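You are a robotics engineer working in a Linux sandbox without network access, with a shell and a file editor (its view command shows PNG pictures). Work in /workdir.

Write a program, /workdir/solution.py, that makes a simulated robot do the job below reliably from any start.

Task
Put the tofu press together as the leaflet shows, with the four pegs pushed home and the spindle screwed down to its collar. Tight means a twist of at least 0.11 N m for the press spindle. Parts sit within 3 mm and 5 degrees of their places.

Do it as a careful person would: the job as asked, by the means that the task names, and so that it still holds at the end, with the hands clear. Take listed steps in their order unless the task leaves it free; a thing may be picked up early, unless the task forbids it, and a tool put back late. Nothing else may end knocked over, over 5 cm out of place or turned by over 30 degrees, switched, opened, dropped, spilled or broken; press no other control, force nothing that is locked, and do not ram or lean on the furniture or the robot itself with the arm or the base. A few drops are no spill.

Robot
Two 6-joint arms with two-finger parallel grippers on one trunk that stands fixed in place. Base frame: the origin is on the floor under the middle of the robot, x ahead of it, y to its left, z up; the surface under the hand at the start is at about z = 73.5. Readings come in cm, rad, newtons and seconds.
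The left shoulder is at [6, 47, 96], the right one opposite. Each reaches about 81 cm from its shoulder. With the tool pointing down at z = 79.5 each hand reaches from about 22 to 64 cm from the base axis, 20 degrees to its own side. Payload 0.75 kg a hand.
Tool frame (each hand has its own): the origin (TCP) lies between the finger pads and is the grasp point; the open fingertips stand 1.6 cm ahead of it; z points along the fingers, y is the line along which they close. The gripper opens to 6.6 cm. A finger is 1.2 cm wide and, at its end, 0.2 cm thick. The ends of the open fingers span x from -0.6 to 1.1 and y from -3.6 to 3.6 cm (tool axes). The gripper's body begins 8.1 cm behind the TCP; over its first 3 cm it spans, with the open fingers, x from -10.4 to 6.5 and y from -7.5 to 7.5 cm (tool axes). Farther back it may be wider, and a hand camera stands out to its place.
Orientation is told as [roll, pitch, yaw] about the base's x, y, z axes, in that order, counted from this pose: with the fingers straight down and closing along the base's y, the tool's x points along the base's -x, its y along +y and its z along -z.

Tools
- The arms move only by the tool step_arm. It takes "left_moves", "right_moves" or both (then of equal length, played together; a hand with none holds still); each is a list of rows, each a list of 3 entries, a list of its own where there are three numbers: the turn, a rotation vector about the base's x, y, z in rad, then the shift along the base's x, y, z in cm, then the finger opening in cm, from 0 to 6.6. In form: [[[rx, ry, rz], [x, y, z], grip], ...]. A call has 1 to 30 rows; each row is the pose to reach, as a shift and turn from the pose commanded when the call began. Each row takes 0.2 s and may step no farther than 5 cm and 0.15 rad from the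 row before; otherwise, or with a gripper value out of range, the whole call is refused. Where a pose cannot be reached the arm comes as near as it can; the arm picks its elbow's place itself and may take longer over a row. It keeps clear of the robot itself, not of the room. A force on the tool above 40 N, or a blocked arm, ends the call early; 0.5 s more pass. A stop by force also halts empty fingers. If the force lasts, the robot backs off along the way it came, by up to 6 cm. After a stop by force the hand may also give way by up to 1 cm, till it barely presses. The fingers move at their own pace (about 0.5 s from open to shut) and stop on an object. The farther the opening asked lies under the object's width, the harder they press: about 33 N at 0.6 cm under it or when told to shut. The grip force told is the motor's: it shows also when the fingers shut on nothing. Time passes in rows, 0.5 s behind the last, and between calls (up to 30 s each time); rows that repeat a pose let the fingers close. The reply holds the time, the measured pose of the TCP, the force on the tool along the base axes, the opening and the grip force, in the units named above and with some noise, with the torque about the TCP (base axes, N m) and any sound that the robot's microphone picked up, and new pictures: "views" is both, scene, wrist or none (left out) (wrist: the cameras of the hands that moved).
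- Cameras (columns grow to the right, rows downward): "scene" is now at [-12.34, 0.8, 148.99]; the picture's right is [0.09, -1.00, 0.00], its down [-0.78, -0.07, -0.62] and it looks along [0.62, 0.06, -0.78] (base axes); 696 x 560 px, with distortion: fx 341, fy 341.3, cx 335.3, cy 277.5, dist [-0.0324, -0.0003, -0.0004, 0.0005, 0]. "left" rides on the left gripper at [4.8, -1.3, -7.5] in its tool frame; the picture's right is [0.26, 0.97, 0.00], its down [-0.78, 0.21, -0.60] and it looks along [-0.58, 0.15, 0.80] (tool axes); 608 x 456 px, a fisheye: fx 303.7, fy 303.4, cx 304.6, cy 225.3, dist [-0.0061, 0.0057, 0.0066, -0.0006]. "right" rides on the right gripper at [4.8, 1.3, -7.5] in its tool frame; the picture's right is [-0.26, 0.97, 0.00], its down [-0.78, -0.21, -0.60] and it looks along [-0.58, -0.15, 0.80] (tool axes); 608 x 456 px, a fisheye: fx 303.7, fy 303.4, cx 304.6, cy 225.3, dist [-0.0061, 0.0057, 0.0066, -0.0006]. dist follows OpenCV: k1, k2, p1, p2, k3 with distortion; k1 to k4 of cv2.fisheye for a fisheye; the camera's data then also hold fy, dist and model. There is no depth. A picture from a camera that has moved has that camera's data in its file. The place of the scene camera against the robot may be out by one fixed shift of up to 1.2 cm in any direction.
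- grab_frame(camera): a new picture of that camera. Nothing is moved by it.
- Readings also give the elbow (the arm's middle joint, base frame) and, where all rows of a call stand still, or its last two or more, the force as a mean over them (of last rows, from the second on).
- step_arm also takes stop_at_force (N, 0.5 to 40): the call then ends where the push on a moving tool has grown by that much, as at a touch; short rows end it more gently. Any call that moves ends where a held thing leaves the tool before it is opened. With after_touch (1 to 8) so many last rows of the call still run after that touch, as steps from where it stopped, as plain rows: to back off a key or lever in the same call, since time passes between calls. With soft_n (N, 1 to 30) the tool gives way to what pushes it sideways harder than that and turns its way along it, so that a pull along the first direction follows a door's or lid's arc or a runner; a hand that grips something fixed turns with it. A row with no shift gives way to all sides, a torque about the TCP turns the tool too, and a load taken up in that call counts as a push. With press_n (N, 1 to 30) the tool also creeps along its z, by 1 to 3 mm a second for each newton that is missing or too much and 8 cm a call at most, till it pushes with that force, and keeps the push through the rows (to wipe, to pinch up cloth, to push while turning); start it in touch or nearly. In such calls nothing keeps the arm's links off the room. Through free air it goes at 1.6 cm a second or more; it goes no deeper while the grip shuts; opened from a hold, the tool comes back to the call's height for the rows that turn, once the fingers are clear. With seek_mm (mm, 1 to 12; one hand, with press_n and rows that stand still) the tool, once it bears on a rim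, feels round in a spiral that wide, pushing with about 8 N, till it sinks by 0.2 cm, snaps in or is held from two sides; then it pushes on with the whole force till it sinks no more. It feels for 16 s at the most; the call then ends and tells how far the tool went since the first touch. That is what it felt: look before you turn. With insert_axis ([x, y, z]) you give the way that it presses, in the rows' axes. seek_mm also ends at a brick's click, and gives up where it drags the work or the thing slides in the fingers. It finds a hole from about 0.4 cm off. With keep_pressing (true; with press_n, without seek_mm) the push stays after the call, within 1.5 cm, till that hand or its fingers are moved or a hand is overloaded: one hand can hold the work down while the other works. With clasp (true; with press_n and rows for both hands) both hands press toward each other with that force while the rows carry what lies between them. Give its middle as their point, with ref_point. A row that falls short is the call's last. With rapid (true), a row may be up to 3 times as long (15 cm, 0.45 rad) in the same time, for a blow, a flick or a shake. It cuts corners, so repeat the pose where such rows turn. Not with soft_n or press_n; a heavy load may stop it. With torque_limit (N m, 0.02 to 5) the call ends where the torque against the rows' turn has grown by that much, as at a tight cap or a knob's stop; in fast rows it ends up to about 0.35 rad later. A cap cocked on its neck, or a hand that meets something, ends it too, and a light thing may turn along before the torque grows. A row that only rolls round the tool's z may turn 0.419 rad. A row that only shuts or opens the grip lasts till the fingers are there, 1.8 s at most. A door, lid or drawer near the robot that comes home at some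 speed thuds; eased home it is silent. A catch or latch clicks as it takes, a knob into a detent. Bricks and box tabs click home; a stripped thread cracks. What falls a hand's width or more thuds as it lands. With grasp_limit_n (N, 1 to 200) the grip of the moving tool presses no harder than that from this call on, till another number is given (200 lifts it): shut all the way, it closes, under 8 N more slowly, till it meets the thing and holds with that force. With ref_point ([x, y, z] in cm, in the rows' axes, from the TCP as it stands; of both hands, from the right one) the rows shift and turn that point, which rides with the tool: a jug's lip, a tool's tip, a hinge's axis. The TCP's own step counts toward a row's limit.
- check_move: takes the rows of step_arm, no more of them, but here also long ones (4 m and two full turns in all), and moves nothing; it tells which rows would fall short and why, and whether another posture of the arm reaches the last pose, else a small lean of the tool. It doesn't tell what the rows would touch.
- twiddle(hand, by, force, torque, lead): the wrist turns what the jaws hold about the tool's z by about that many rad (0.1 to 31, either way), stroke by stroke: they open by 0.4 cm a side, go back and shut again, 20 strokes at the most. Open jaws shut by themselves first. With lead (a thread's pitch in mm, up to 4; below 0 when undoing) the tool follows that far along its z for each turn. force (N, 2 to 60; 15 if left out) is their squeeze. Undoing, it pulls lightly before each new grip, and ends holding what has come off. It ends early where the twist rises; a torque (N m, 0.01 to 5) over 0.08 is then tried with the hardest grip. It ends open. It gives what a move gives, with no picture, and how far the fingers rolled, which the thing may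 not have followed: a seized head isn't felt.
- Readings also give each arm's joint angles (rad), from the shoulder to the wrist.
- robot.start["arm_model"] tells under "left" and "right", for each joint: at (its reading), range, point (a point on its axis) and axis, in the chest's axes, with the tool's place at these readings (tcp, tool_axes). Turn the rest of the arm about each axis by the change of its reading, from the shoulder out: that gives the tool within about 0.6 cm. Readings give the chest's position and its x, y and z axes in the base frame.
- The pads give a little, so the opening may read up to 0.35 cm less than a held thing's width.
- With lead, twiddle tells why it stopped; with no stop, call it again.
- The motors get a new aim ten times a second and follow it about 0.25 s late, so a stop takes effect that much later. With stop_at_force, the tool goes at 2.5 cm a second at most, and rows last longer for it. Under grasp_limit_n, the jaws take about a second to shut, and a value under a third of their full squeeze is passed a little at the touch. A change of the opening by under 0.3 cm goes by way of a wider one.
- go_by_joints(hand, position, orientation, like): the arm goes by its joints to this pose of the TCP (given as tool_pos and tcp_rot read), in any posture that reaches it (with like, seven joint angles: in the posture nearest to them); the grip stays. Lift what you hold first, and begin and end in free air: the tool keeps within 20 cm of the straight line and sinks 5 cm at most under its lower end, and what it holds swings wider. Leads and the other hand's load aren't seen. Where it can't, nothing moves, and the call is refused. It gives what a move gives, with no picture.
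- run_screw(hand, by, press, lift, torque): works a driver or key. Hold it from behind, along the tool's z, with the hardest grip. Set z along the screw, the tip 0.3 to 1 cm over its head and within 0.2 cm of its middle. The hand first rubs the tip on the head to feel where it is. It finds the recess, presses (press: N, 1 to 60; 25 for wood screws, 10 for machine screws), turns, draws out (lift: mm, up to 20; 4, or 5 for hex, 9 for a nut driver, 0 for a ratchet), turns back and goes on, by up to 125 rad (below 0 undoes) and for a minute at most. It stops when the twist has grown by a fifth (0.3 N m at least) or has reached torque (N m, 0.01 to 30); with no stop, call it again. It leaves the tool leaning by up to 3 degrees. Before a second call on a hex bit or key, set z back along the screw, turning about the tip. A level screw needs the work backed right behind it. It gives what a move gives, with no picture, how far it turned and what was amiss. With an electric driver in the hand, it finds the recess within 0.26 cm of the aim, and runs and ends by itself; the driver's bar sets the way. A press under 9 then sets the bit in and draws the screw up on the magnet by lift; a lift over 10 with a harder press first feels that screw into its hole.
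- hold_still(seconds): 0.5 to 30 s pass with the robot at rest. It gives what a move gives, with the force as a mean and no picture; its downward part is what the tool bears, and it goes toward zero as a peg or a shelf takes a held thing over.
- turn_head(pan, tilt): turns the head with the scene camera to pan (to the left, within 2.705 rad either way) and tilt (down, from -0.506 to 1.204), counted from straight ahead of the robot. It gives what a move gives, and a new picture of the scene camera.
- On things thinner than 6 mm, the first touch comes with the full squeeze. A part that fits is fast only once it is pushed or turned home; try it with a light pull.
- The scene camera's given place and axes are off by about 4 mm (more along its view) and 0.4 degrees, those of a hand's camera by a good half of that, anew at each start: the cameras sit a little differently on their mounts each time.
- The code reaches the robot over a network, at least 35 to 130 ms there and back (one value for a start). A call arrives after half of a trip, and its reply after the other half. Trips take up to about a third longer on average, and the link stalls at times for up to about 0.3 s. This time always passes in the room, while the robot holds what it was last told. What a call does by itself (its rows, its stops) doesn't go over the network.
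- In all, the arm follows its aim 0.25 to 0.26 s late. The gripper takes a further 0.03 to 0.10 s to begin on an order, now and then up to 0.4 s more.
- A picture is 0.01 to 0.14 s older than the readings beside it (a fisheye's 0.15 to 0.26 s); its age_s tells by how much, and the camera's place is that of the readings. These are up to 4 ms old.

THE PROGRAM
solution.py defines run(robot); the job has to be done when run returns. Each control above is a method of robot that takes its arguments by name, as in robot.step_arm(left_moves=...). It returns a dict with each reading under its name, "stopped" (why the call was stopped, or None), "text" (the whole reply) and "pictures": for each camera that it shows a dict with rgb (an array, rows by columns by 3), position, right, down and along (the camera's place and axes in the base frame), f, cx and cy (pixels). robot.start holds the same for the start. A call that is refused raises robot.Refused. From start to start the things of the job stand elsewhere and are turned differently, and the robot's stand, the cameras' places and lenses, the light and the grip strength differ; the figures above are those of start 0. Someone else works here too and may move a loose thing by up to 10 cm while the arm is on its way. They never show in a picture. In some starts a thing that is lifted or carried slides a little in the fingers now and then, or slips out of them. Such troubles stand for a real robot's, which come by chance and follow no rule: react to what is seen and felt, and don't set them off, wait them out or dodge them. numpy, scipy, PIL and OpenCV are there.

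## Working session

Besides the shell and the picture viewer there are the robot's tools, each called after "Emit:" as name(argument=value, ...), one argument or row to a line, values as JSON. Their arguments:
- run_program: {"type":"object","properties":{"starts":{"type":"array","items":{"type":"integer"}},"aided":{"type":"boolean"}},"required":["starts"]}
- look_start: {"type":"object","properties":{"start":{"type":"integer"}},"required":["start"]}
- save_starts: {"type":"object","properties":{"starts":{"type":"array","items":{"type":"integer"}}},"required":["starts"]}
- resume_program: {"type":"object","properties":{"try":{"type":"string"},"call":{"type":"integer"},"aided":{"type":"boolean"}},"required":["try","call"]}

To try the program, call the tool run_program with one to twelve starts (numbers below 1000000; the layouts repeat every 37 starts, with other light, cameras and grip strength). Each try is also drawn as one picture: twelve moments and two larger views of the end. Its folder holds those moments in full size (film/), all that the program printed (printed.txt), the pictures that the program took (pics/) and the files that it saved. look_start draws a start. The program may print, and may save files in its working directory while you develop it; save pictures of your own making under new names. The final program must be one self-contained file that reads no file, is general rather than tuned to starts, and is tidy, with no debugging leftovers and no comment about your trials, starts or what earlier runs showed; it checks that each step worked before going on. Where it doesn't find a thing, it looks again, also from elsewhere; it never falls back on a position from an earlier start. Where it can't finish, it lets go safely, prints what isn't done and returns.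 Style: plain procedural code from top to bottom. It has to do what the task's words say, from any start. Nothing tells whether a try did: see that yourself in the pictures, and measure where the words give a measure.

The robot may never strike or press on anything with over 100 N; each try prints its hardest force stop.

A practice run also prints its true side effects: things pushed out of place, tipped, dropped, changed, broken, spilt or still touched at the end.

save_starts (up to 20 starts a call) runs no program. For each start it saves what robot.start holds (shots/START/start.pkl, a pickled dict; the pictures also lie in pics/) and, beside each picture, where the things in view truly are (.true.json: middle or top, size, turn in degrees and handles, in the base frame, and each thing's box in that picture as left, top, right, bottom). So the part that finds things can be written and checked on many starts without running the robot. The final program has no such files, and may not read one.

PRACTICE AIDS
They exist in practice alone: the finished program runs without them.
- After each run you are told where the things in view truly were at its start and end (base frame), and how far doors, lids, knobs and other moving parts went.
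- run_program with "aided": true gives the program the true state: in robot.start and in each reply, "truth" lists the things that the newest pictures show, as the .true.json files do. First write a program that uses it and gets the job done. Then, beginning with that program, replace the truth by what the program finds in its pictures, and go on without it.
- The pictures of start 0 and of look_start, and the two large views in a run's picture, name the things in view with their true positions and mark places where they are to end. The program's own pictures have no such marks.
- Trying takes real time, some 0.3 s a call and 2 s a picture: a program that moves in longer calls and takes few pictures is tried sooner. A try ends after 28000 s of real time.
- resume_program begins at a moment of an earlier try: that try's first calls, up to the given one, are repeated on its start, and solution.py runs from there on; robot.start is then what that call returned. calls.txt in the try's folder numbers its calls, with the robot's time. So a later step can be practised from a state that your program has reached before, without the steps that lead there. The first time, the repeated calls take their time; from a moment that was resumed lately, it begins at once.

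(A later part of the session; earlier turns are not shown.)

```bash
cd /workdir; cat src/40_vision.py src/45_search.py
```

```text
# ---------------------------------------------------------------- matching edges

def project(picture, points):
    """Pixels of points given in the camera's axes."""
    k, x, y, z = picture["dist"], points[..., X], points[..., Y], points[..., Z]
    if picture["model"] == "fisheye":
        off = np.hypot(x, y) + 1e-9
        angle = np.arctan2(off, z)
        a2 = angle * angle
        scale = angle * (1 + a2 * (k[0] + a2 * (k[1] + a2 * (k[2] + a2 * k[3])))) / off
        u, v = x * scale, y * scale
    else:
        x, y = x / z, y / z
        r2 = x * x + y * y
        scale = 1 + r2 * (k[0] + r2 * (k[1] + r2 * k[4]))
        u = x * scale + 2 * k[2] * x * y + k[3] * (r2 + 2 * x * x)
        v = y * scale + 2 * k[3] * x * y + k[2] * (r2 + 2 * y * y)
    return np.stack([picture["cx"] + picture["f"] * u, picture["cy"] + picture["fy"] * v], -1)


def in_frame(picture, points, pixels):
    height, width = picture["rgb"].shape[:2]
    return ((pixels > 4) & (pixels < (width - 5, height - 5))).all(-1) & (points[..., Z] > 0.53 * norm(points))


def camera_pose(picture):
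    return pose_of(picture["node"]) @ picture["offset"]


def prepare(picture, camera):
    """A picture with its linear colours and with the arms as its camera has them before it."""
    picture = dict(picture, camera=camera, node=camera + " camera", offset=EYE)
    picture["linear"] = cv2.GaussianBlur((picture["rgb"].astype(np.float32) / 255) ** 2.2, (0, 0), 0.6)
    picture["balls"] = arms_before(camera, camera_pose(picture), {hand: posture(hand) for hand in HANDS})
    return picture


def arms_before(camera, view, postures):
    """The balls of both arms in a camera's axes, without the one that the camera is in."""
    balls = []
    for hand in HANDS:
        centres, radii = arm_balls(hand, postures[hand], ARMS[hand]["width"])
        balls.append(np.c_[at(inv(view), centres), radii + (0.15 if hand == camera else 0.25)])
    balls = np.vstack(balls)
    return balls[norm(balls[:, :3]) > balls[:, 3] + 1]


def arm_depth(balls, rays):
    """How far each ray runs before it meets an arm."""
    along = rays @ balls[:, :3].T
    return np.where(along > np.sqrt(norm(balls[:, :3]) ** 2 - balls[:, 3] ** 2), along, 1e3).min(1)


def solids_in(view, names):
    """The solids of the named bodies in a camera's axes."""
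    solids = {key: np.concatenate([model(name)[key] for name in names]) for key in ("half", "round", "material")}
    solids["frames"] = np.concatenate([inv(view) @ pose_of(name) @ model(name)["frames"] for name in names])
    solids["material"] = np.r_[solids["material"], UNKNOWN]
    return solids


def cast(solids, rays, shrink=0.0):
    """Per ray from the camera: the distance to the first solid, and three times its number plus its face's axis."""
    half, centres = solids["half"] - shrink, solids["frames"][:, :3, 3]
    tangent = norm(centres) ** 2 - norm(half) ** 2
    ray, solid = np.nonzero(rays @ centres.T > np.where(tangent > 0, np.sqrt(np.abs(tangent)), -1e9))
    scaled = solids["frames"][:, :3, :3] / half[:, None]
    origin = -np.einsum("mi,mij->mj", centres, scaled)[solid]
    way = np.einsum("ni,nij->nj", rays[ray], scaled[solid]) + 1e-12
    middle, extent = -origin / way, 1 / np.abs(way)
    k = solids["round"][solid]
    speed = norm(way[k, :2]) ** 2
    nearest = -(origin[k, :2] * way[k, :2]).sum(1) / speed
    chord = nearest ** 2 - (norm(origin[k, :2]) ** 2 - 1) / speed
    middle[k, :2], extent[k, :2] = nearest[:, None], (np.sign(chord) * np.sqrt(np.abs(chord)))[:, None]
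    enter = middle - extent
    distance = enter.max(1)
    hits = np.nonzero((distance < (middle + extent).min(1)) & (distance > 0))[0]
    hits = hits[np.argsort(-distance[hits])]
    depth, face = np.full(len(rays), 1e3), np.full(len(rays), -3)
    depth[ray[hits]], face[ray[hits]] = distance[hits], 3 * solid[hits] + enter[hits].argmax(1)
    return depth, face


def finger_edges(opening):
    """Points and directions on the sharp edges of both fingers, in the tool's axes."""
    lines = np.array([[(-2.03, 0.52, -4), (-0.07, -0.01, 1.57)], [(-0.07, -0.01, 1.57), (0.92, -0.01, 1.555)],
                      [(0.92, 0.25, 1.555), (1.745, 1.945, -2.5)]])
    points, along = [], []
    for side, k in grid(BOTH, range(3)):
        start, end = (lines[k] + [0, opening / 2, 0]) * [1, side, 1]
        points.append(np.linspace(start, end, 14)[2:-2])
        along.append(np.tile(unit(end - start), (10, 1)))
    return np.vstack(points), np.vstack(along)


def outline(name, view):
    """A body's edges and the outlines of its round solids, in a camera's axes."""
    pose = inv(view) @ pose_of(name)
    if name in HANDS:
        points, along = finger_edges(ARMS[name]["width"])
        return at(pose, points), along @ pose[:3, :3].T
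    body = model(name)
    points, along = [at(pose, body["points"])], [body["along"] @ pose[:3, :3].T]
    wooden = body["round"] & (body["material"] >= PALE)
    for frame, (radius, _, half) in zip(pose @ body["frames"][wooden], body["half"][wooden]):
        eye = -frame[:3, 3] @ frame[:3, :3]
        heights = np.linspace(-half, half, 2 * max(1, int(half / 0.15)) + 1)[1::2]
        angles = np.arctan2(eye[Y], eye[X]) + np.multiply(BOTH, np.arccos(min(1, radius / norm(eye[:2]))))
        angle, height = grid(angles, heights).T
        points.append(at(frame, np.c_[radius * np.cos(angle), radius * np.sin(angle), height]))
        along.append(np.tile(frame[:3, Z], (len(angle), 1)))
    return np.vstack(points), np.vstack(along)


def expected_edges(picture, names):
    """The edge points of the named bodies that the picture should show."""
    view = camera_pose(picture)
    solids, outlines = solids_in(view, bodies()), [outline(name, view) for name in names]
    owner = np.concatenate([np.full(len(points), k) for k, (points, _) in enumerate(outlines)])
    points, along = (np.vstack(column) for column in zip(*outlines))
    pixels, rays, distance = project(picture, points), unit(points), norm(points)
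    finger = np.array([name in HANDS for name in names])[owner]
    own = np.array([name == picture["camera"] for name in names])[owner]
    k = np.nonzero(in_frame(picture, points, pixels) & (own | ~finger))[0]
    k = k[own[k] | (arm_depth(picture["balls"], rays[k]) > distance[k])]
    k = k[cast(solids, rays[k], 0.01)[0] > distance[k] - 0.005]
    points, pixels, across = points[k], pixels[k], unit(np.cross(rays[k], along[k]))
    tangent = 100 * (project(picture, points + 0.01 * along[k]) - pixels)
    normal = unit(tangent)[:, ::-1] * [-1, 1]
    scale = 100 * ((project(picture, points + 0.01 * across) - pixels) * normal).sum(1, keepdims=True) + 1e-9
    beside = unit(points + across / scale * np.array([-2.6, -0.3, 0.3, 2.6])[:, None, None])
    faces = cast(solids, beside.reshape(-1, 3))[1].reshape(4, -1)
    return dict(owner=owner[k], pixels=pixels, tangent=unit(tangent), normal=normal,
                slope=np.c_[across, np.cross(points, across)] * scale,
                materials=solids["material"][faces[[0, 3]] // 3] * ~own[k],
                length=np.minimum(1, norm(tangent) / 10),
                lone=own[k] | (faces[0] == faces[1]) & (faces[2] == faces[3]))


def edges_near(picture, edges, reach):
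    """Offsets and strengths of the picture's best edges across each expected edge point."""
    offsets = np.arange(-reach - 3, reach + 3.1, 0.5)
    profile = 0
    for aside in (-1.2, 0, 1.2):
        line = (edges["pixels"] + aside * edges["tangent"])[:, None] + offsets[:, None] * edges["normal"][:, None]
        profile += cv2.remap(picture["linear"], line.astype(np.float32), None, cv2.INTER_LINEAR,
                             borderMode=cv2.BORDER_REPLICATE) / 3
    rise, shade = norm(profile[:, 5:-3] - profile[:, 3:-5]), 255 * profile ** (1 / 2.2)
    contrast = (norm(shade[:, 5:-3] - shade[:, 3:-5]) / (shade[:, 4:-4, 1] + 25)) ** 2
    hue = np.log((shade[..., :1] + 6) / (shade[..., :0:-1] + 6))
    change = (COLOURS[edges["materials"][1], :2] - COLOURS[edges["materials"][0], :2])[:, None]
    telling = edges["materials"].all(0)[:, None] & (norm(change) > 0.4)
    agreement = np.clip(2.5 * ((hue[:, 8:] - hue[:, :-8]) * change).sum(2) / (norm(change) ** 2 + 1e-6), 0.05, 1)
    strength = contrast / (contrast + 0.08 ** 2) * np.where(telling, agreement, 0.7)
    strength = strength[:, 1:-1] * ((rise[:, 1:-1] > rise[:, :-2]) & (rise[:, 1:-1] >= rise[:, 2:]))
    row, best = np.arange(len(rise))[:, None], np.argsort(-strength, axis=1)[:, :4]
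    before, peak, after = rise[row, best], rise[row, best + 1], rise[row, best + 2]
    fine = 0.25 * np.clip((before - after) / (before - 2 * peak + after - 1e-9), -1, 1)
    return offsets[best + 5] + fine, strength[row, best]


def gather_edges(pictures, names, reach):
    """Expected and found edges of all pictures, and per picture and body how they move with the slots."""
    found, slopes = [], []
    located = [locate(name)[1] for name in names]
    for number, picture in enumerate(pictures):
        into_camera, own = adjoint(inv(camera_pose(picture))), locate(picture["node"])[1]
        slopes += [into_camera @ (slope - own) for slope in located]
        edges = expected_edges(picture, names)
        if len(edges["owner"]):
            found.append((edges["owner"] + number * len(names), edges["slope"], edges["length"], edges["lone"],
                          *edges_near(picture, edges, reach)))
    return [np.concatenate(column) for column in zip(*found)], np.array(slopes)


def fit(pictures, names, reaches=(12, 6, 3)):
    """Correct the estimate by the pictures' edges.

    Returns, per body, how much of its edges should show and the share of that which was found.
    """
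    total, seen, share = np.zeros(SIZE), np.zeros(len(names)), np.zeros(len(names))
    posterior = COVARIANCE
    for reach in reaches:
        found, slopes = gather_edges(pictures, names, reach)
        if not found:
            break
        group, slope, length, lone, offsets, strength = found
        member = (group == np.arange(len(slopes))[:, None]) * 1.0
        prior = (slopes @ COVARIANCE @ slopes.transpose(0, 2, 1))[group]
        spread = 1.5 * np.sqrt(np.abs(np.einsum("ni,nij,nj->n", slope, prior, slope)))
        outer = (slope[:, :, None] * slope[:, None]).reshape(-1, 36)
        weight = length * np.where(lone, 1, 0.3 if reach > 3 else 0.05)
        step = np.zeros(SIZE)
        for blur in np.geomspace(reach / 2, reach / 5, 6):
            sigma = np.clip(spread, 0.6, blur)
            miss = offsets - (slope * (slopes @ step)[group]).sum(1)[:, None]
            pull = strength * np.exp(-0.5 * (miss / sigma[:, None]) ** 2)
            match = pull.sum(1) / (pull.sum(1) + 0.12)
            shown, matched = member @ weight, member @ (weight * match)
            trust = np.clip((matched / (shown + 1.5) - (0.2 if reach <= 3 else 0)) / 0.2, 0, 1) / (1 + matched / 80)
            noise = weight * match * trust[group] / (1.6 * sigma) ** 2
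            aim = (pull * offsets).sum(1) / (pull.sum(1) + 1e-9)
            stacked = slopes.reshape(-1, SIZE).T
            information = stacked @ (((member * noise) @ outer).reshape(-1, 6, 6) @ slopes).reshape(-1, SIZE)
            posterior = np.linalg.solve(np.eye(SIZE) + COVARIANCE @ information, COVARIANCE)
            step = posterior @ (stacked @ ((member * (noise * aim)) @ slope).ravel() + information @ total) - total
        nudge(step)
        total += step
        seen = shown.reshape(len(pictures), -1).sum(0)
        share = matched.reshape(len(pictures), -1).sum(0) / (seen + 1e-9)
    COVARIANCE[:] = (posterior + posterior.T) / 2
    return dict(zip(names, zip(seen, share)))


# ---------------------------------------------------------------- finding things by colour

FLAT = np.array([1, 1, 0, 0, 0, 1])
RESTING = np.array([0.6, 0.6, 0.04, 0.01, 0.01, 0.15])


def likeness(picture):
    """Per pixel and material, how well the colour suits, from 0 to 1."""
    red, green, blue = np.log(255 * picture["linear"] ** (1 / 2.2) + 6).transpose(2, 0, 1)
    colour = np.dstack([red - blue, red - green, green - 4.8])
    mat = (colour < (-0.27, -0.11, 1)).all(2) & (green > 4.1)
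    if mat.sum() > 1500:
        colour -= np.median(colour[mat], 0) - COLOURS[BLUE]
    near = np.exp(-0.5 * norm((colour[:, :, None] - np.float32(COLOURS)) / np.float32([0.22, 0.1, 0.6])) ** 2)
    wood = np.clip((colour[..., :1] + colour[..., 1:2] - 0.1) / 0.2, 0, 1)
    suits = np.where(np.arange(len(COLOURS)) >= PALE, wood, 1 - wood) * (0.55 + 0.45 * near)
    suits[..., UNKNOWN] = 0.75
    return suits


def coarse_rays(picture):
    """The rays through every third pixel."""
    height, width = picture["rgb"].shape[:2]
    pixels = grid(np.arange(1.0, height + 1, 3), np.arange(1.0, width + 1, 3))[:, None, ::-1].copy()
    lens = np.array([[picture["f"], 0, picture["cx"]], [0, picture["fy"], picture["cy"]], [0, 0, 1]])
    straighten = cv2.fisheye.undistortPoints if picture["model"] == "fisheye" else cv2.undistortPoints
    flat = straighten(pixels, lens, np.array(picture["dist"], float))[:, 0]
    return unit(np.c_[flat, np.ones(len(flat))])


def evidence(picture, names):
    """What the named bodies and the arms explain of a picture: depth and material per coarse ray."""
    if "suits" not in picture:
        rays = coarse_rays(picture)
        arms = np.concatenate([arm_depth(picture["balls"], some) for some in np.array_split(rays, 8)])
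        picture.update(suits=likeness(picture), rays=rays, arms=arms)
    view = camera_pose(picture)
    depth, material = picture["arms"], np.full(len(picture["arms"]), UNKNOWN)
    if names:
        solids = solids_in(view, names)
        distance, face = cast(solids, picture["rays"])
        depth, material = np.minimum(depth, distance), np.where(distance < depth, solids["material"][face // 3], UNKNOWN)
    return picture, inv(view), depth, material


def support(views, points, materials):
    """How much better the pictures are explained with these points, and how many of them they show."""
    gain = shown = 0
    for picture, into_camera, depth, explained in views:
        local = at(into_camera, points)
        pixels = project(picture, local)
        visible = in_frame(picture, local, pixels)
        column, row = np.moveaxis(np.rint(pixels * visible[..., None]).astype(int), -1, 0)
        ray = row // 3 * -(-picture["rgb"].shape[1] // 3) + column // 3
        visible &= norm(local) < depth[ray] + 0.3
        better = picture["suits"][row, column, materials] - picture["suits"][row, column, explained[ray]]
        gain, shown = gain + (better * visible).mean(-1), shown + visible.mean(-1)
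    return gain, shown


def jiggle(poses, spread):
    """Poses moved at random along and about the base's axes."""
    centre = shift(poses[:, :3, 3])
    return centre @ from_step(RANDOM.normal(size=(len(poses), 6)) * spread) @ inv(centre) @ poses


def climb(score, poses, spread, rounds=4):
    """The best-scoring pose near the given ones."""
    for k in range(rounds):
        best = poses[np.argsort(-score(poses))[:8]]
        poses = np.concatenate([best, jiggle(np.repeat(best, 12, 0), np.multiply(spread, 0.65 ** k))])
    return poses[np.argmax(score(poses))]


def resting_poses(name, any_way):
    """How a part may rest at the mat's origin: as laid out, or also as it may have fallen."""
    kind, body, poses = PARTS[name], model(name), []
    for rotation in KINDS[kind][2][:None if any_way or kind in ("block", "spindle") else 1]:
        middle = at(rotation, body["cloud"]).mean(0)
        poses.append(shift((-middle[X], -middle[Y], -at(rotation, body["points"])[:, Z].min())) @ rotation)
    if kind == "peg":
        poses.append(shift((0, 3.4, 1.7)) @ turn(X, PI / 2))
    return poses


def search(name, pictures, any_way=False):
    """The pose on the mat at which a part best explains what the others leave; None if none does."""
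    body, mat = model(name), pose_of("mat")
    views = [evidence(picture, [other for other in bodies() if other != name]) for picture in pictures]

    def score(poses, count=160):
        return support(views, at(poses, body["cloud"][:count]), body["cloud_material"][:count])[0]

    spots, found = mat @ shift(grid(np.arange(-30, 32, 0.9), np.arange(-48, 49, 0.9), [0])), []
    for rest in resting_poses(name, any_way):
        spun = at(turns(10) @ rest, body["cloud"][:10, None])[:, 0] * [0.4, 0.4, 1]
        likely = spots[np.argsort(-support(views, at(spots, spun), body["cloud_material"][:10])[0])[:200]]
        headings = turns(20)[:20 // min(KINDS[PARTS[name]][1], 20) if rest[Z, Z] > 0.99 else 20]
        poses = (likely[:, None] @ headings @ rest).reshape(-1, 4, 4)
        found.append(climb(score, poses[np.argsort(-score(poses, 30))[:100]], RESTING * FLAT))
    best = found[np.argmax(score(np.array(found)) * np.r_[1.15, np.ones(len(found) - 1)])]
    gain, shown = support(views, at(best, body["cloud"]), body["cloud_material"])
    if name in PARENT and gain < score(pose_of(name)) + 0.25:
        return None
    return best if gain > max(0.2, 0.3 * shown) else None


def fit_from(pictures, name, starts, shown=None):
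    """Set a node to that of the starting poses from which its edges match best."""
    before, trials = remember(), []
    for pose in starts:
        LOCAL[name] = inv(pose_of(PARENT[name])) @ pose
        seen, share = fit(pictures, [shown or name], (9, 3))[shown or name]
        trials.append((share * seen / (seen + 4), LOCAL[name]))
        restore(before)
    quality, LOCAL[name] = max(trials, key=lambda trial: trial[0])
    return quality


def find(name, pictures, any_way=False):
    """Search for a loose part and match its edges."""
    pose = search(name, pictures, any_way)
    if pose is None:
        return False
    exact = abs(pose[Z, Z]) > 0.99 and not PARTS[name].endswith("side")
    put(name, "mat", pose, RESTING + (0 if exact else np.array([0, 0, 0.2, 0.03, 0.03, 0])))
    spins = {"upright": turns(12)[:6], "spindle": turns(18)[:3]}.get(PARTS[name], [EYE])
    fit_from(pictures, name, pose @ spins)
    return True


def find_in_rack(name, pictures):
    """Look for a part in the free slots of its rack."""
    body, views = model(name), [evidence(picture, bodies()) for picture in pictures]
    for slot in RACK_SLOTS.get(PARTS[name], []):
        pose = pose_of("mat") @ slot
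        gain, shown = support(views, at(pose, body["cloud"]), body["cloud_material"])
        if gain > 0.25 * shown and all(norm(pose_of(other)[:3, 3] - pose[:3, 3]) > 2 for other in bodies()):
            put(name, "mat", pose, [0.2, 0.1, 0.06, 0.015, 0.015, 0.02])
            return True
    return False


def find_mat(picture):
    body, views = model("mat"), [evidence(picture, [])]
    points = grid(np.linspace(-27.5, 27.5, 18), np.linspace(-44.5, 44.5, 28), [0])
    poses = shift(grid(np.arange(40, 80, 3), np.arange(-24, 25, 3), [TABLE_HEIGHT - body["points"][:, Z].min()]))
    pose = climb(lambda some: support(views, at(some, points), BLUE)[0], poses, [2, 2, 0, 0, 0, 0.06], 6)
    put("mat", None, pose, [2, 2, 0.3, 0.002, 0.002, 0.03])
    return fit([picture], ["mat"], (14, 12, 6, 3))["mat"][1] > 0.4


def find_hand(hand, picture):
    """Learn how a hand's camera sits, by its fingers, and where the hand truly is, by the parts."""
    camera = hand + " camera"
    fit_from([picture], camera, jiggle(np.tile(pose_of(camera), (24, 1, 1)), [0.2] * 3 + [0] * 3), hand)
    fit([picture], [hand], (3,))
    _, into_camera, arms, unknown = evidence(picture, [])
    view, tool = camera_pose(picture), pose_of(hand)
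    solids = solids_in(view, bodies())
    depth, face = cast(solids, picture["rays"])
    materials = solids["material"][face // 3]
    wooden = np.nonzero(face // 3 >= len(model("mat")["half"]))[0]
    k = np.concatenate([RANDOM.permutation(group)[:300] for group in (wooden, np.nonzero(materials == BLUE)[0])])
    points = at(view, picture["rays"][k] * depth[k, None])
    views = [(picture, into_camera, arms, unknown)]

    def score(poses):
        gain, shown = support(views, at(tool @ inv(poses), points), materials[k])
        return (gain - 0.02) / (shown + 0.03)

    spread = np.array([0.7] * 3 + [0.05] * 3)
    best = climb(score, jiggle(np.tile(tool, (1200, 1, 1)), spread), spread / 2, 6)
    constrain(hand, "mat", inv(pose_of("mat")) @ best, [0.7] * 3 + [0.015] * 3)
    fit([picture], bodies(), (16, 12, 6, 3))


def pin(picture):
    """Fix a picture's camera to the mat, so that it can be used after the camera has moved on."""
    picture.update(offset=inv(pose_of("mat")) @ camera_pose(picture), node="mat")
    return picture
```

```bash
cd /workdir; cat build.py; ls dev; cat dev/tail.py dev/sub1.py dev/cap.py 2>/dev/null; cat dev/stub.py dev/dv.py dev/ed.py dev/sm.py; cat dev/lg
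```

```text
import glob,sys
src=''.join(open(f).read() for f in sorted(glob.glob('/workdir/src/*.py'))).rstrip()+'\n'
open('/workdir/dev/sol.py','w').write(src)
if len(sys.argv)>1:
    open('/workdir/solution.py','w').write(src+''.join('\n\n'+open(f'/workdir/dev/{t}.py').read() for t in sys.argv[1:] if t!='final'))
print(src.count('\n'),'lines')
a.png
an1.py
b.png
ba.pkl
ba.py
ba2.pkl
ba2.py
bg
cam.py
cap.py
d2.py
d3.py
d4.py
dims.py
dv.py
e1.py
ed.py
err.pkl
err.py
err2.py
exp1.py
exp2.py
fing.py
fr.py
furn.py
g1.py
geo0.py
grip.py
idx.py
index.pkl
j1.py
j10.pkl
j10.py
j11.py
j12.py
j2.py
j3.py
j4.py
j5.py
j6.py
j7.py
j8.py
j9.py
k1.py
k2.py
k3.py
k4.py
k5.py
lay.py
lg
lib0.py
lib1.py
o1.txt
o2.txt
q1.py
q10.py
q11.py
q2.py
q3.py
q4.py
q5.py
q6.py
q7.py
q8.py
q9.py
s1.txt
s2.txt
sm.py
sol.py
spindles.pkl
stop1.py
stub.py
sub1.py
t1.py
t2.py
t3.py
t4.py
t5.py
tail.py
top.py
v1.py
v2.py
v3.py
v4.py
v5.py
vis0.py
# ================= DEV ONLY =================
import pickle, time, traceback, copy, os, sys, builtins
cv2.setNumThreads(1)
np.set_printoptions(precision=2, suppress=True, linewidth=200)
DEV = dict(n=0, t=0, job=None, pics=0, truth={}, resume=None, stop=None)
def dlog(*a):
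    with open('log.txt', 'a') as f: builtins.print(f"{DEV['n']:4d} {DEV['t']:6.1f}", *a, file=f)
def ddump(fn, o):
    with open(fn, 'ab') as f: pickle.dump(o, f)
def print(*a):
    dlog('PRINT', *a)
    if sys.exc_info()[0] and not issubclass(sys.exc_info()[0], RuntimeError): dlog(traceback.format_exc())
    if 'ot done' in str(a[0]): builtins.print(*a)
def dstate():
    p, l, c = remember()
    return dict(parent=p, local=l, cov=c, arms=copy.deepcopy(ARMS), fitted=dict(FITTED), n=DEV['n'], job=DEV['job'])
class Spy:
    def __init__(s, r): s.r = r; s.start = r.start; s.Refused = r.Refused
    def __getattr__(s, k):
        def call(**kw):
            o = getattr(s.r, k)(**kw); DEV['n'] += 1; DEV['t'] = o.get('t', DEV['t']); DEV['o'] = o if 't' in o else DEV.get('o')
            ddump('calls.pkl', dict(n=DEV['n'], k=k, kw=kw, who=sys._getframe(1).f_code.co_name, arms=copy.deepcopy(ARMS), r={a: b for a, b in o.items() if a != 'pictures'}))
            for c, p in (o.get('pictures') or {}).items():
                os.makedirs('p', exist_ok=True)
                pickle.dump(dict(cam=c, pic=dict(p, rgb=cv2.imencode('.jpg', p['rgb'][:, :, ::-1], [1, 96, cv2.IMWRITE_JPEG_SAMPLING_FACTOR, cv2.IMWRITE_JPEG_SAMPLING_FACTOR_444])[1]), state=dstate(), truth=o.get('truth')), open(f"p/{DEV['n']:04d}.pkl", 'wb'))
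            for l in o.get('text', '').split('\n'):
                if 'stops so far' not in l and any(w in l.lower() for w in ('sound', 'heard', 'micro', 'reach', 'stop', 'short', 'clear')): dlog('TEXT', l[:300])
            return o
        return call
def _wrap(name, after):
    f = globals()[name]
    def g(*a, **k):
        t = time.process_time(); o = f(*a, **k); after(o, time.process_time() - t, *a, **k); return o
    globals()[name] = g
def _mis():
    j = JOBS.get(DEV['job']); o = ''
    for n in PARTS:
        if j and n in PARENT and 'bed' in PARENT and PARTS[n] == j['kind'] and PARENT[n] != 'mat' and (n not in FITTED.values() or n == 'spindle'):
            e = to_step(inv(nearest_twin(n, goal_of(j))) @ pose_of(n))
            if norm(e[:3]) < 12: o += f" mis{e[:3]}{np.degrees(e[3:]).round(1)}"
    return o
def _follow(st, t, robot, hand, path, *a, **k):
    e = pose_of(hand)[:3, 3] - tool_pose(hand, np.array(path[-1]))[:3, 3]; f = sys._getframe(2); o = DEV['o']
    dlog(f"{f.f_back.f_code.co_name}.{f.f_code.co_name} {hand[0]} n{len(path)} e{e} F{o[hand + '_force']} M{o[hand + '_ft_torque']} w{o[hand + '_grip_width']}" + _mis() + (' STOPPED' if st else ''))
def _look(o, t, robot, *a, **k):
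    q = o[1]; j = JOBS.get(DEV['job'])
    dlog('LOOK', ''.join(p['camera'][0] for p in o[0]), f'{t:.1f}s', ' '.join(f"{n}:{a:.0f}/{b:.2f}" for n, (a, b) in q.items() if a > 8 and (b < .55 or n == 'bed' or j and PARTS.get(n) == j['kind'])), 'bed', to_step(LOCAL['bed'])[[0, 1, 5]] * [1, 1, 57.3] if 'bed' in PARENT else '', _mis())
_wrap('follow', _follow); _wrap('look', _look)
_wrap('regain', lambda o, t, name, *a: dlog('REGAIN', name, o))
_wrap('grip', lambda o, t, robot, hand, name, grasp, width, *a: dlog('GRIP', hand, name, 'w', ARMS[hand]['width'], width, 'at', grasp[:3, 3], 'z', grasp[:3, 2], 'tilt', int(np.degrees(np.arccos(-pose_of(hand)[2, 2]))), 'off', to_step(LOCAL[name] @ grasp)))
_wrap('survey', lambda o, t, *a: dlog('SURVEY', f'{t:.1f}s', {n: pose_of(n)[:3, 3].round(1).tolist() + [round(float(pose_of(n)[2, 2]), 1)] for n in bodies()}, [LOCAL[h + ' joints'] * 1000 for h in HANDS]))
_wrap('slide', lambda o, t, robot, name, hand, g, w, steps: dlog('SLID', name, hand, to_step(steps[-1]), pose_of(name)[:3, 3], np.degrees(to_step(pose_of(name))[5]).round()))
_carry_on, _run = carry_on, run
def carry_on(robot, step, job):
    if step is draw_bed_near and bed_excess() < 1: return True
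    if job['label'] == DEV['stop']: raise SystemError('stop')
    DEV['job'] = job['label']; dlog('JOB', step.__name__, job['label']); pickle.dump(dict(dstate(), t=DEV['t']), open(f"ck_{DEV['n']}.pkl", 'wb'))
    o = _carry_on(robot, step, job)
    if DEV.get('after'): DEV['after'](robot, step, job, o)
    return o
START = int(os.getcwd().split('start')[-1].split('_')[0]) if 'start' in os.getcwd() else -1
def run(robot):
    spy = Spy(robot); t0 = time.time()
    try:
        if robot.start['t'] > 1:
            import glob
            cks = [pickle.load(open(f, 'rb')) for f in glob.glob('/workdir/dev/resume/*.pkl')]
            s = min(cks, key=lambda s: sum(norm(s['arms'][h]['read'] - read_joints(robot.start, h)) for h in HANDS))
            restore((s['parent'], s['local'], s['cov'])); FITTED.update(s['fitted']); DEV['n'] = s['n']
            for h in HANDS: ARMS[h].update(s['arms'][h])
            (DEV['resume'] or assemble)(spy); carry_on(spy, withdraw, dict(label='withdrawing')); print('Not done:', undone())
        else: _run(spy)
    except Exception:
        dlog(traceback.format_exc()); builtins.print(traceback.format_exc()[-150:])
    pickle.dump(dstate(), open('end.pkl', 'wb'))
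    dlog('END', len(FITTED), f'wall {time.time() - t0:.0f} cpu {time.process_time():.0f}')
_assemble = assemble
def assemble(robot):
    ok = _assemble(robot)
    if ok and START in (49, 53, 60):
        dlog('OVERTURN', undone())
        hand, grasp, sweep = plan_stroke()
        travel(robot, OTHER[hand], parking(OTHER[hand]))
        reach_for(robot, hand, "spindle", grasp, KNOB_WIDTH); grip(robot, hand, "spindle", grasp, KNOB_WIDTH)
        s = on_thread()
        for a in np.arange(.02, .7, .02):
            follow(robot, hand, [joints_for(hand, s @ turn(Z, -a) @ inv(LOCAL["spindle"]))], 0)
        attach('spindle', 'bed'); back_off(robot, hand, 'spindle'); loosen('bed', 10 * JOLT * FLAT); look(robot)
    return ok
_send = send
def send(robot, commands, **k):
    if DEV['t'] > 2000: raise SystemError('time')
    return _send(robot, commands, **k)
"""kinematic stub with perfect perception: tests planning only"""
from dv import *
import sys
class Robot:
    Refused=ZeroDivisionError
    def __init__(s,st):
        s.start=st;s.T={h:tool_pose(h,read_joints(st,h)+SAG) for h in HANDS};s.q={h:read_joints(st,h) for h in HANDS};s.w={h:6.6 for h in HANDS};s.t=0;s.n=0;s.obj={h:0 for h in HANDS}
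    def reply(s):
        r=dict(stopped=None,text='',t=s.t)
        for h in HANDS:
            T=tool_pose(h,s.q[h]);r[h+'_tool_pos']=T[:3,3];r[h+'_tcp_rot']=Rotation.from_matrix((T@turn(Y,PI))[:3,:3]).as_euler('xyz');r[h+'_grip_width']=s.w[h];r[h+'_ft_torque']=[0,0,0];r[h+'_force']=[0,0,0]
        return r
    def step_arm(s,**k):
        for h in HANDS:
            rows=k.get(h+'_moves')
            if not rows: continue
            assert len(rows)<=30;T0=s.T[h]
            for a,b,g in rows:
                T=shift(T0[:3,3]+b);T[:3,:3]=Rotation.from_rotvec(a).as_matrix()@T0[:3,:3];d=to_step(inv(s.T[h])@T);assert norm(d[:3])<5 and norm(d[3:])<.15,d
                s.T[h]=T;c=joints_for(h,T)-SAG;s.q[h]=np.clip(s.q[h],c-BAND,c+BAND);s.w[h]=g if g>0 else s.obj[h]
            n=len(rows)
        s.t+=.2*n+.6;s.n+=1
        return dict(s.reply(),stopped='twist' if 'torque_limit' in k and misfit('spindle',JOBS['spindle'])[0]<.05 else None)
LOG=[];J=[JOBS['spindle']]
def look(robot,cameras=HANDS,*a,**k): robot.t+=.9;robot.pics+=len(cameras);return [],{n:(99,.9) for n in bodies()}
sol.look=look
g0=sol.grip
def grip(robot,hand,name,grasp,width,*a):
    robot.obj[hand]=width;g0(robot,hand,name,grasp,width,*a);LOG.append(hand[0].upper()+'%d'%np.degrees(np.arccos(min(1,-pose_of(hand)[2,2]))))
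sol.grip=grip
b0=sol.back_off
def back_off(robot,hand,name,*a):
    if PARENT[name]=='bed':
        q=posture(hand);LOG.append('>%d'%np.degrees(np.arccos(min(1,-pose_of(hand)[2,2])))+('!%.1f'%strain(q) if strain(q)>1 else ''))
    b0(robot,hand,name,*a)
    if PARENT[name]=='bed': LOCAL[name]=LOCAL[name]@shift((0,0,J[0]['floor']-misfit(name,J[0])[0]))
sol.back_off=back_off
s0=sol.slide
def slide(robot,name,hand,grasp,width,steps):
    robot.obj[hand]=width;LOG.append(f'[slide {name} {hand[0]} {((pose_of(name)@steps[-1]-pose_of(name))[:2,3]).round(0)} {to_step(steps[-1])[5]:.1f}]');s0(robot,name,hand,grasp,width,steps)
sol.slide=slide
p0=sol.put_down
def put_down(robot,name): p0(robot,name);LOCAL[name]=shift(.3*UP)@LOCAL[name];LOG.append(f'[down {name} {pose_of(name)[:2,3].round()}]')
sol.put_down=put_down
sol.survey=lambda robot,*a:[travel(robot,h,parking(h)) for h in HANDS]
SP=pickle.load(open('/workdir/dev/spindles.pkl','rb')) if os.path.exists('/workdir/dev/spindles.pkl') else {}
def setup(s):
    st=pickle.load(open(f'/workdir/shots/{s}/start.pkl','rb'));r=Robot(st);r.pics=0;tr=truth(s)
    begin_estimate(st);begin_arms();FITTED.clear()
    for n,T in tr.items(): put(n,None if n=='mat' else 'mat',T,JOLT)
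    rng=np.random.default_rng(s)
    for n in PARTS:
        while n not in PARENT:
            p=at(tr['mat'],rng.uniform((-22,-42,0),(10,-8,0))[None])
            if all(body_distance(m,at(inv(pose_of(m)),p+(0,0,2.5)))[0]>(2.4 if m=='mat' else 4) for m in bodies()): put(n,'mat',shift(p[0])@turn(Z,rng.uniform(0,6)),JOLT)
    for h in HANDS: follow(r,h,[parking(h)])
    return r
if __name__=='__main__':
  for s in map(int,sys.argv[1:]):
    r=setup(s);t=time.time();LOG.clear()
    for j in JOBS.values():
        LOG.append(' '+j['kind'][:3]+':');J[0]=j
        carry_on(r,draw_bed_near,j)
        if not carry_on(r,fit_part,j): LOG.append('FAIL');break
    else:
        try: h,g,sw=plan_stroke();LOG.append(' turn:%s%d/%d'%(h[0],np.degrees(np.arccos(-g[2,2])),round(np.degrees(sw))))
        except RuntimeError as e: LOG.append(' turn:FAIL')
    print(s,f'cpu{time.time()-t:.0f} t{r.t:.0f} p{r.pics}',''.join(LOG),flush=True)
  import resource;print('rss MB',resource.getrusage(resource.RUSAGE_SELF).ru_maxrss/1000)
import os
os.environ['OPENBLAS_NUM_THREADS']='1'
import pickle,json,time,sys
import sol
from sol import *
np.set_printoptions(precision=3,suppress=True,linewidth=170)
KIND={'press bed':'bed','long mould side':'long side','short mould side':'short side','drain slat':'slat','press upright':'upright','locking peg':'peg','press lid':'lid','round pressure block':'block','press beam':'beam'}
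def tpose(t):
    k=KIND[t['name']]; T=shift(t['centre'])@turn(Z,np.radians(t['yaw']))
    if k=='peg': return k,T@turn(X,PI/2)@shift((0,0,-3.4))
    return k,T@shift((0,0,-t['size'][2]/2))
def truth(s):
    T={}
    for c in ['scene','left','right']:
        for t in json.load(open(f'/workdir/shots/{s%37}/pics/000_{c}.true.json'))['things']: T[(t['name'],tuple(t['centre']))]=t
    out={}
    for t in T.values():
        k,P=tpose(t); out[next(n for n in PARTS if PARTS[n]==k and n not in out)]=P
    o=np.mean([T[:2,3] for k,T in out.items() if 'long' in k],0)-[46,41.25]
    return {'mat':shift((56.5+o[0],2.5+o[1],74.7)),**out}
def draw(pic,names=None,k=2,gam=.75,balls=False):
    im=cv2.resize((255*(pic['rgb'][:,:,::-1]/255)**gam).astype(np.uint8),None,fx=k,fy=k,interpolation=cv2.INTER_CUBIC)
    e=expected_edges(pic,names or bodies())
    if balls:
        b=pic['balls']
        for c in b[b[:,2]>0]:
            a=unit(np.cross(c[:3],[1,.1,0]));d=unit(np.cross(c[:3],a));t=np.linspace(0,6.28,20)[:,None]
            cv2.polylines(im,[((project(pic,c[:3]+c[3]*(a*np.cos(t)+d*np.sin(t)))+.5)*k).astype(np.int32)],True,(255,120,0))
    for u,c in zip(e['pixels'],e['lone']):
        cv2.circle(im,tuple(np.round(((u+.5)*k-.5)*16).astype(int).tolist()),8,(0,255,0) if c else (0,255,255),-1,cv2.LINE_AA,4)
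    return im
def tile(ims,n,f='/workdir/dev/a.png'):
    H=max(i.shape[0] for i in ims);W=max(i.shape[1] for i in ims)
    ims=[cv2.copyMakeBorder(i,0,H-i.shape[0],0,W-i.shape[1],0) for i in ims]; ims+=[ims[0]*0]*(-len(ims)%n)
    cv2.imwrite(f,np.vstack([np.hstack(ims[i:i+n]) for i in range(0,len(ims),n)]))
def load(d,n,refit=True):
    """a logged picture with the estimate of that moment"""
    r=pickle.load(open(f'/workdir/runs/{d}/p/{n:04d}.pkl','rb'));s=r['state']
    restore((s['parent'],s['local'],s['cov']));FITTED.clear();FITTED.update(s['fitted'])
    for h in HANDS: ARMS[h].update(s['arms'][h])
    pic=prepare(dict(r['pic'],rgb=cv2.imdecode(r['pic']['rgb'],1)[:,:,::-1]),r['cam'])
    if refit: pic['q']=fit([pic],bodies())
    return pic
def pics(d): return sorted(int(f[:4]) for f in os.listdir(f'/workdir/runs/{d}/p'))
def wire(im,pic,name,k=2,first=1):
    b=model(name);V=inv(camera_pose(pic))@pose_of(name)
    for f,hf,rd in list(zip(b['frames'],b['half'],b['round']))[first:]:
        P=at(V@f,solid_edges(hf,rd)[0]);P=P[P[:,2]>1]
        for u in project(pic,P): cv2.circle(im,tuple(np.round(((u+.5)*k-.5)*16).astype(int).tolist()),8,(0,0,255),-1,cv2.LINE_AA,4)
    return im
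def crop(im,pic,p,w,h,k=2):
    u=(project(pic,at(inv(camera_pose(pic)),np.array(p,float)[None]))[0]*k).astype(int);x,y=max(0,u[0]-w//2),max(0,u[1]-h//2);return im[y:y+h,x:x+w]
def state(d,n=None):
    import glob
    f=f'/workdir/runs/{d}/end.pkl' if n is None else max((f for f in glob.glob(f'/workdir/runs/{d}/ck_*.pkl') if int(f.split('_')[-1][:-4])<=n),key=lambda f:int(f.split('_')[-1][:-4]))
    s=pickle.load(open(f,'rb'));restore((s['parent'],s['local'],s['cov']));FITTED.clear();FITTED.update(s['fitted'])
    for h in HANDS: ARMS[h].update(s['arms'][h])
def sub(f,a,b,n=1):
    import glob
    f=glob.glob(f'/workdir/src/{f}*')[0];s=open(f).read();assert a in s,(f,a);open(f,'w').write(s.replace(a,b) if n==0 else s.replace(a,b,n))
def func(f,name,new):
    """replace a top-level function"""
    import glob,re
    f=glob.glob(f'/workdir/src/{f}*')[0];s=open(f).read();m=re.search(r'^def '+name+r'\(.*?(?=^[^\s]|\Z)',s,re.S|re.M);assert m,name
    tail=m[0][len(m[0].rstrip('\n')):]
    open(f,'w').write(s[:m.start()]+(new.strip('\n')+tail if new.strip() else '')+s[m.end():])
"""compact trace of a run: one line per job"""
import re,sys,glob
for d in sys.argv[1:]:
  for f in sorted(glob.glob(f'/workdir/runs/{d}/log.txt')):
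    print('==',f.split('/')[-2]);o='';last=''
    for l in open(f):
        w=l.split()
        if len(w)<3 or not w[0].isdigit(): continue
        m=re.search(r'mis\[([^\]]*)\]',l);m=[float(x) for x in m[1].split()] if m else None
        if w[2]=='JOB':
            if not o.endswith(':'): print(o)
            o=f"{w[0]} t{float(w[1]):.0f} {w[3][:3]} {' '.join(w[4:])}:"
        elif w[2]=='GRIP': o+=' G'+w[3][0]+re.search(r'tilt (\d+)',l)[1]
        elif w[2]=='PRINT': o+=' !'+' '.join(w[3:]).split(':',1)[-1][:34].replace(' the ',' ')
        elif w[2]=='REGAIN' and w[-1]=='True' and '-r' in sys.argv: o+=' R'+w[3][:3]
        elif w[2]=='SLID': o+=' SLID'+w[3]
        elif w[2]=='END': o+=' '+' '.join(w[2:])
        elif w[2].startswith('line_up'): o+='.';last='L'
        elif w[2].endswith('start_in'): last='S'
        elif w[2].endswith('rub'): o+='~';last='r'
        elif w[2].startswith('push_home'): last='P'
        elif w[2].startswith('centre'): last='C'
        elif w[2].startswith('place.glide'): last='^'
        elif w[2].startswith('get_clear'): last='='
        elif w[2].endswith('tighten'): last='T'+'!'*(w[-1]=='STOPPED')
        elif w[2]=='LOOK' and last:
            if m: o+=(f"{10*(m[0]**2+m[1]**2)**.5:.1f} " if last=='L' else f"{last}{m[2]:.2f} " if last!='^' else '^')
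            last=''
    print(o)
#!/bin/bash
# lg run from to [grep]
awk -v a=$2 -v b=$3 '$1>=a && $1<=b' /workdir/runs/$1/log.txt | grep -E "${4:-.}" | tr -s ' ' | sed 's/\[ /[/g; s/ \]/]/g; s/, /,/g; s/ M\[[^]]*\]//; s/ w[0-9.]* mis/ mis/' | cut -c1-${W:-170}
```

```bash
cd /workdir; nproc; free -g | head -2; ls runs | tail -15; cd dev; python sm.py '011*56*' '011*58*'
```

```text
2
               total        used        free      shared  buff/cache   available
Mem:               3           0           3           0           0           3
010_start117
010_start154
010_start43
010_start6
010_start80
011_start41
011_start42
011_start49
011_start53
011_start55
011_start56
011_start58
011_start60
011_start63
011_start66
== 011_start56

25 t41 dra making room: SLIDbed
53 t100 fit left upright: Gr50 Gl30=6.09 .....1.4 ....0.9 ....1.1 S2.90 P1.82 P0.12 P0.09 =0.10 
129 t200 fit right upright: Gr30=5.88 .....1.1 ...1.4 ....2.7 S3.64 ~r2.84 P1.95 P0.38 P0.04 =0.02 
191 t264 fit lower left peg: Gr0 Gl52=7.84 ..0.8 S4.63 ~r4.09 P3.10 P1.41 P0.05 P0.05 =-0.02  ! it is not home yet Gl48P0.02 =0.00 
279 t370 fit lower right peg: Gr15 Gl46=7.29 .....1.0 ..0.4 S4.63 ~r4.64 ^....1.5 .0.2 S4.63 ~r4.82 ^....0.8 S4.26 P3.50 P2.01 P0.63 P0.02 =0.04 
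393 t508 fit left slat: Gr50 Gl49=2.43 .....0.7 S0.52 P0.04 =0.03 
447 t593 fit right slat: Gr40=3.23 .....1.5 ...0.3 S0.62 P0.03 =0.03 
492 t652 fit far long side: Gl29=3.32 .....2.1 ....1.4 ...1.7 S0.75 ~r0.46 ^.....4.0 ....4.9 ....5.6 S0.68 ~r0.02 P0.01 =0.01 
582 t756 fit near long side: Gl10=2.73 .....1.4 ....1.2 ....1.4 S0.51 ~r0.40 ^.....3.5 ....1.4 ..0.4 S0.22 P0.07 =0.06 
667 t867 fit left short side: Gl19=8.49 .....0.6 S5.45 P4.63 P2.96 P1.71 P0.50 P0.05 =0.02 
721 t923 fit right short side: Gl59 Gr39=8.59 ....0.5 .0.4 S5.42 P4.38 P2.67 P1.10 P-0.01 =0.01 
790 t1015 fit lid: Gl29=6.65 .....1.3 .0.7 S3.82 P3.10 P1.56 P0.04 P0.02 C0.02 C0.05 C0.18 =0.00 
858 t1090 fit block: Gr49=3.54 ....0.4 S0.35 P0.05 C0.05 C0.05 C0.04 =0.05 
909 t1153 fit beam: Gl39=5.60 .....0.5 S4.17 P3.22 P1.71 P0.25 P0.08 =0.09 
960 t1222 fit upper left peg: Gr14 Gl82=7.21 ...1.5 ....0.8 S3.16 P2.19 P0.60 P-0.15 =0.02 
1025 t1303 fit upper right peg: Gr0 Gl54=6.43 .....2.2 ..1.2 ...1.0 S3.64 ~r2.95 P2.10 P0.45 P-0.03 =0.05 
1100 t1399 fit spindle: Gr50=7.78 .....0.7 ..0.7 S4.56 P3.91 P2.76 P2.53 ~P2.08 =2.02 
1170 t1490 fit upper right peg: Gr74P-0.07 =0.09 
1193 t1522 tig spindle: Gl30T1.96  Gl30T1.87  Gl30T1.82  Gl30T1.70  Gl30T1.67  Gl30T1.55  Gl30T1.51  Gl30T1.39  Gl30T1.29  Gl30T1.26  Gl30T1.10  Gl30T1.10  Gl30T0.99  Gl30T0.90  Gl30T0.82  Gl30T0.77  Gl30T0.59  Gl30T0.52  Gl30T0.45  Gl30T0.34  Gl30T0.27  Gl30T0.20  Gl30T0.10  Gl30T0.10  Gl30T!0.02  Gl31T!0.02 
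1376 t1846 fit lower left peg: Gl54P0.02 =0.02 
1401 t1883 fit lower right peg: Gr55P0.02 =0.04 
1424 t1909 fit upper right peg: Gr17P-0.01 =0.09 
1447 t1941 fit upper left peg: Gl4P-0.34 =0.10 
1470 t1972 wit withdrawing: !The press is put together. END 16 wall 5867 cpu 170
== 011_start58

25 t39 dra making room: SLIDbed
52 t88 fit left upright: Gr30 Gl53=5.80 .....1.2 ....0.4 S3.01 P1.96 P0.53 P0.08 =0.05 
120 t172 fit right upright: Gr30=5.71 .....0.8 ....1.3 ..1.0 S2.73 P2.08 P0.80 P0.11 =0.10 
177 t235 fit lower left peg: Gr0 Gl53=7.29 ...0.9 ...0.8 S4.11 P3.17 P1.52 P0.04 P0.04 =0.02 
245 t315 fit lower right peg: Gr0 Gl54=7.75 ....0.6 S4.64 ~r4.74 ^.....1.3 S4.24 P3.45 P2.01 P0.53 P0.04 =0.02 
330 t423 fit left slat: Gr9 ! grasp does not suit yet ! slat has moved Gr30 Gl37=3.56 ....0.8 S1.06 ~r0.48 P0.06 =0.02 
411 t541 fit right slat: Gr20 ! left arm finds no clear way Gl77=3.34 .....0.4 S1.02 ~r0.23 P0.01 =0.02 
471 t629 fit far long side: Gl29=3.28 .....1.5 ....1.0 ....1.3 S0.69 ~r0.76 ^.....0.4 S-0.03 P0.07 =-0.02 
543 t715 fit near long side: Gl10=2.44 ...0.1 S-0.02 P-0.03 =-0.02 
578 t762 fit left short side: Gl39=8.67 .....1.3 ....1.1 ....1.4 S5.30 P4.29 P2.84 P1.27 P0.01 =0.03 
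640 t829 fit right short side: Gl40=8.45 ...0.6 S5.21 P4.69 P3.46 P2.42 P1.19 P0.04 =0.04 
693 t889 fit lid: Gr0 ! grasp does not suit yet Gl20=6.87 .....1.2 .0.4 S3.86 P3.58 ~P3.04 ~P2.68 ~P2.11 ~P1.87 ~P1.59 ^..0.4 S3.92 P3.65 ~P3.20 ~P2.76 ~P2.33 ~P1.85 ~P1.56 ~P1.33 ^.....0.3 .0.8 S4.36 ~r4.06 P3.43 P3.08 ~P2.86 ~P2.28 ~P1.88 ~P1.38 ~P1.02 ~P0.59 ~P0.13 =0.02 
899 t1142 fit block: Gr49=2.99 ....0.6 S0.63 P0.05 =0.03 
935 t1192 fit beam: Gl29=6.28 ....0.4 S4.15 P3.70 P3.21 P2.12 P0.84 P0.31 P0.27 ~P0.26 =0.07 
1000 t1266 fit upper left peg: Gr0 Gl72=6.46 .....1.6 ....0.8 S3.39 P2.33 P0.97 P-0.07 =-0.44 
1068 t1348 fit upper right peg: Gr0=10.38  Gl66=6.37 .....1.3 ..0.3 S3.65 ~r2.97 P2.07 P0.44 P-0.08 =0.11 
1138 t1431 fit spindle: Gr50=8.01 ....0.4 S4.60 P4.13 P3.68 P2.63 P2.41 ~P2.07 =2.05 
1206 t1525 tig spindle: Gl30T1.95  Gl30T1.90  Gl30T1.86  Gl30T1.79  Gl30T1.70  Gl30T1.62  Gl30T1.51  Gl29T1.46  Gl29T1.33  Gl30T1.26  Gl30T1.20  Gl29T1.12  Gl30T1.00  Gl30T0.90  Gl30T0.81  Gl30T0.77  Gl30T0.69  Gl30T0.60  Gl30T0.50  Gl30T0.42  Gl30T0.34  Gl30T0.25  Gl30T0.18  Gl30T0.07  Gl30T!0.05  Gl30T!0.03 
1388 t1823 fit lower left peg: Gl54P-0.00 =-0.01 
1415 t1862 fit lower right peg: Gr55P0.00 =0.26  ! it is not home yet Gr54P0.01 =0.15  ! it is not home yet
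1461 t1919 fit upper left peg:=0.37  Gl15P-0.14 =0.08 
1484 t1948 fit upper right peg: Gr75P-0.02 =0.33  ! it is not home yet=0.29  Gr47 ! row 1 steps farther than a row ca END 15 wall 5803 cpu 172
```

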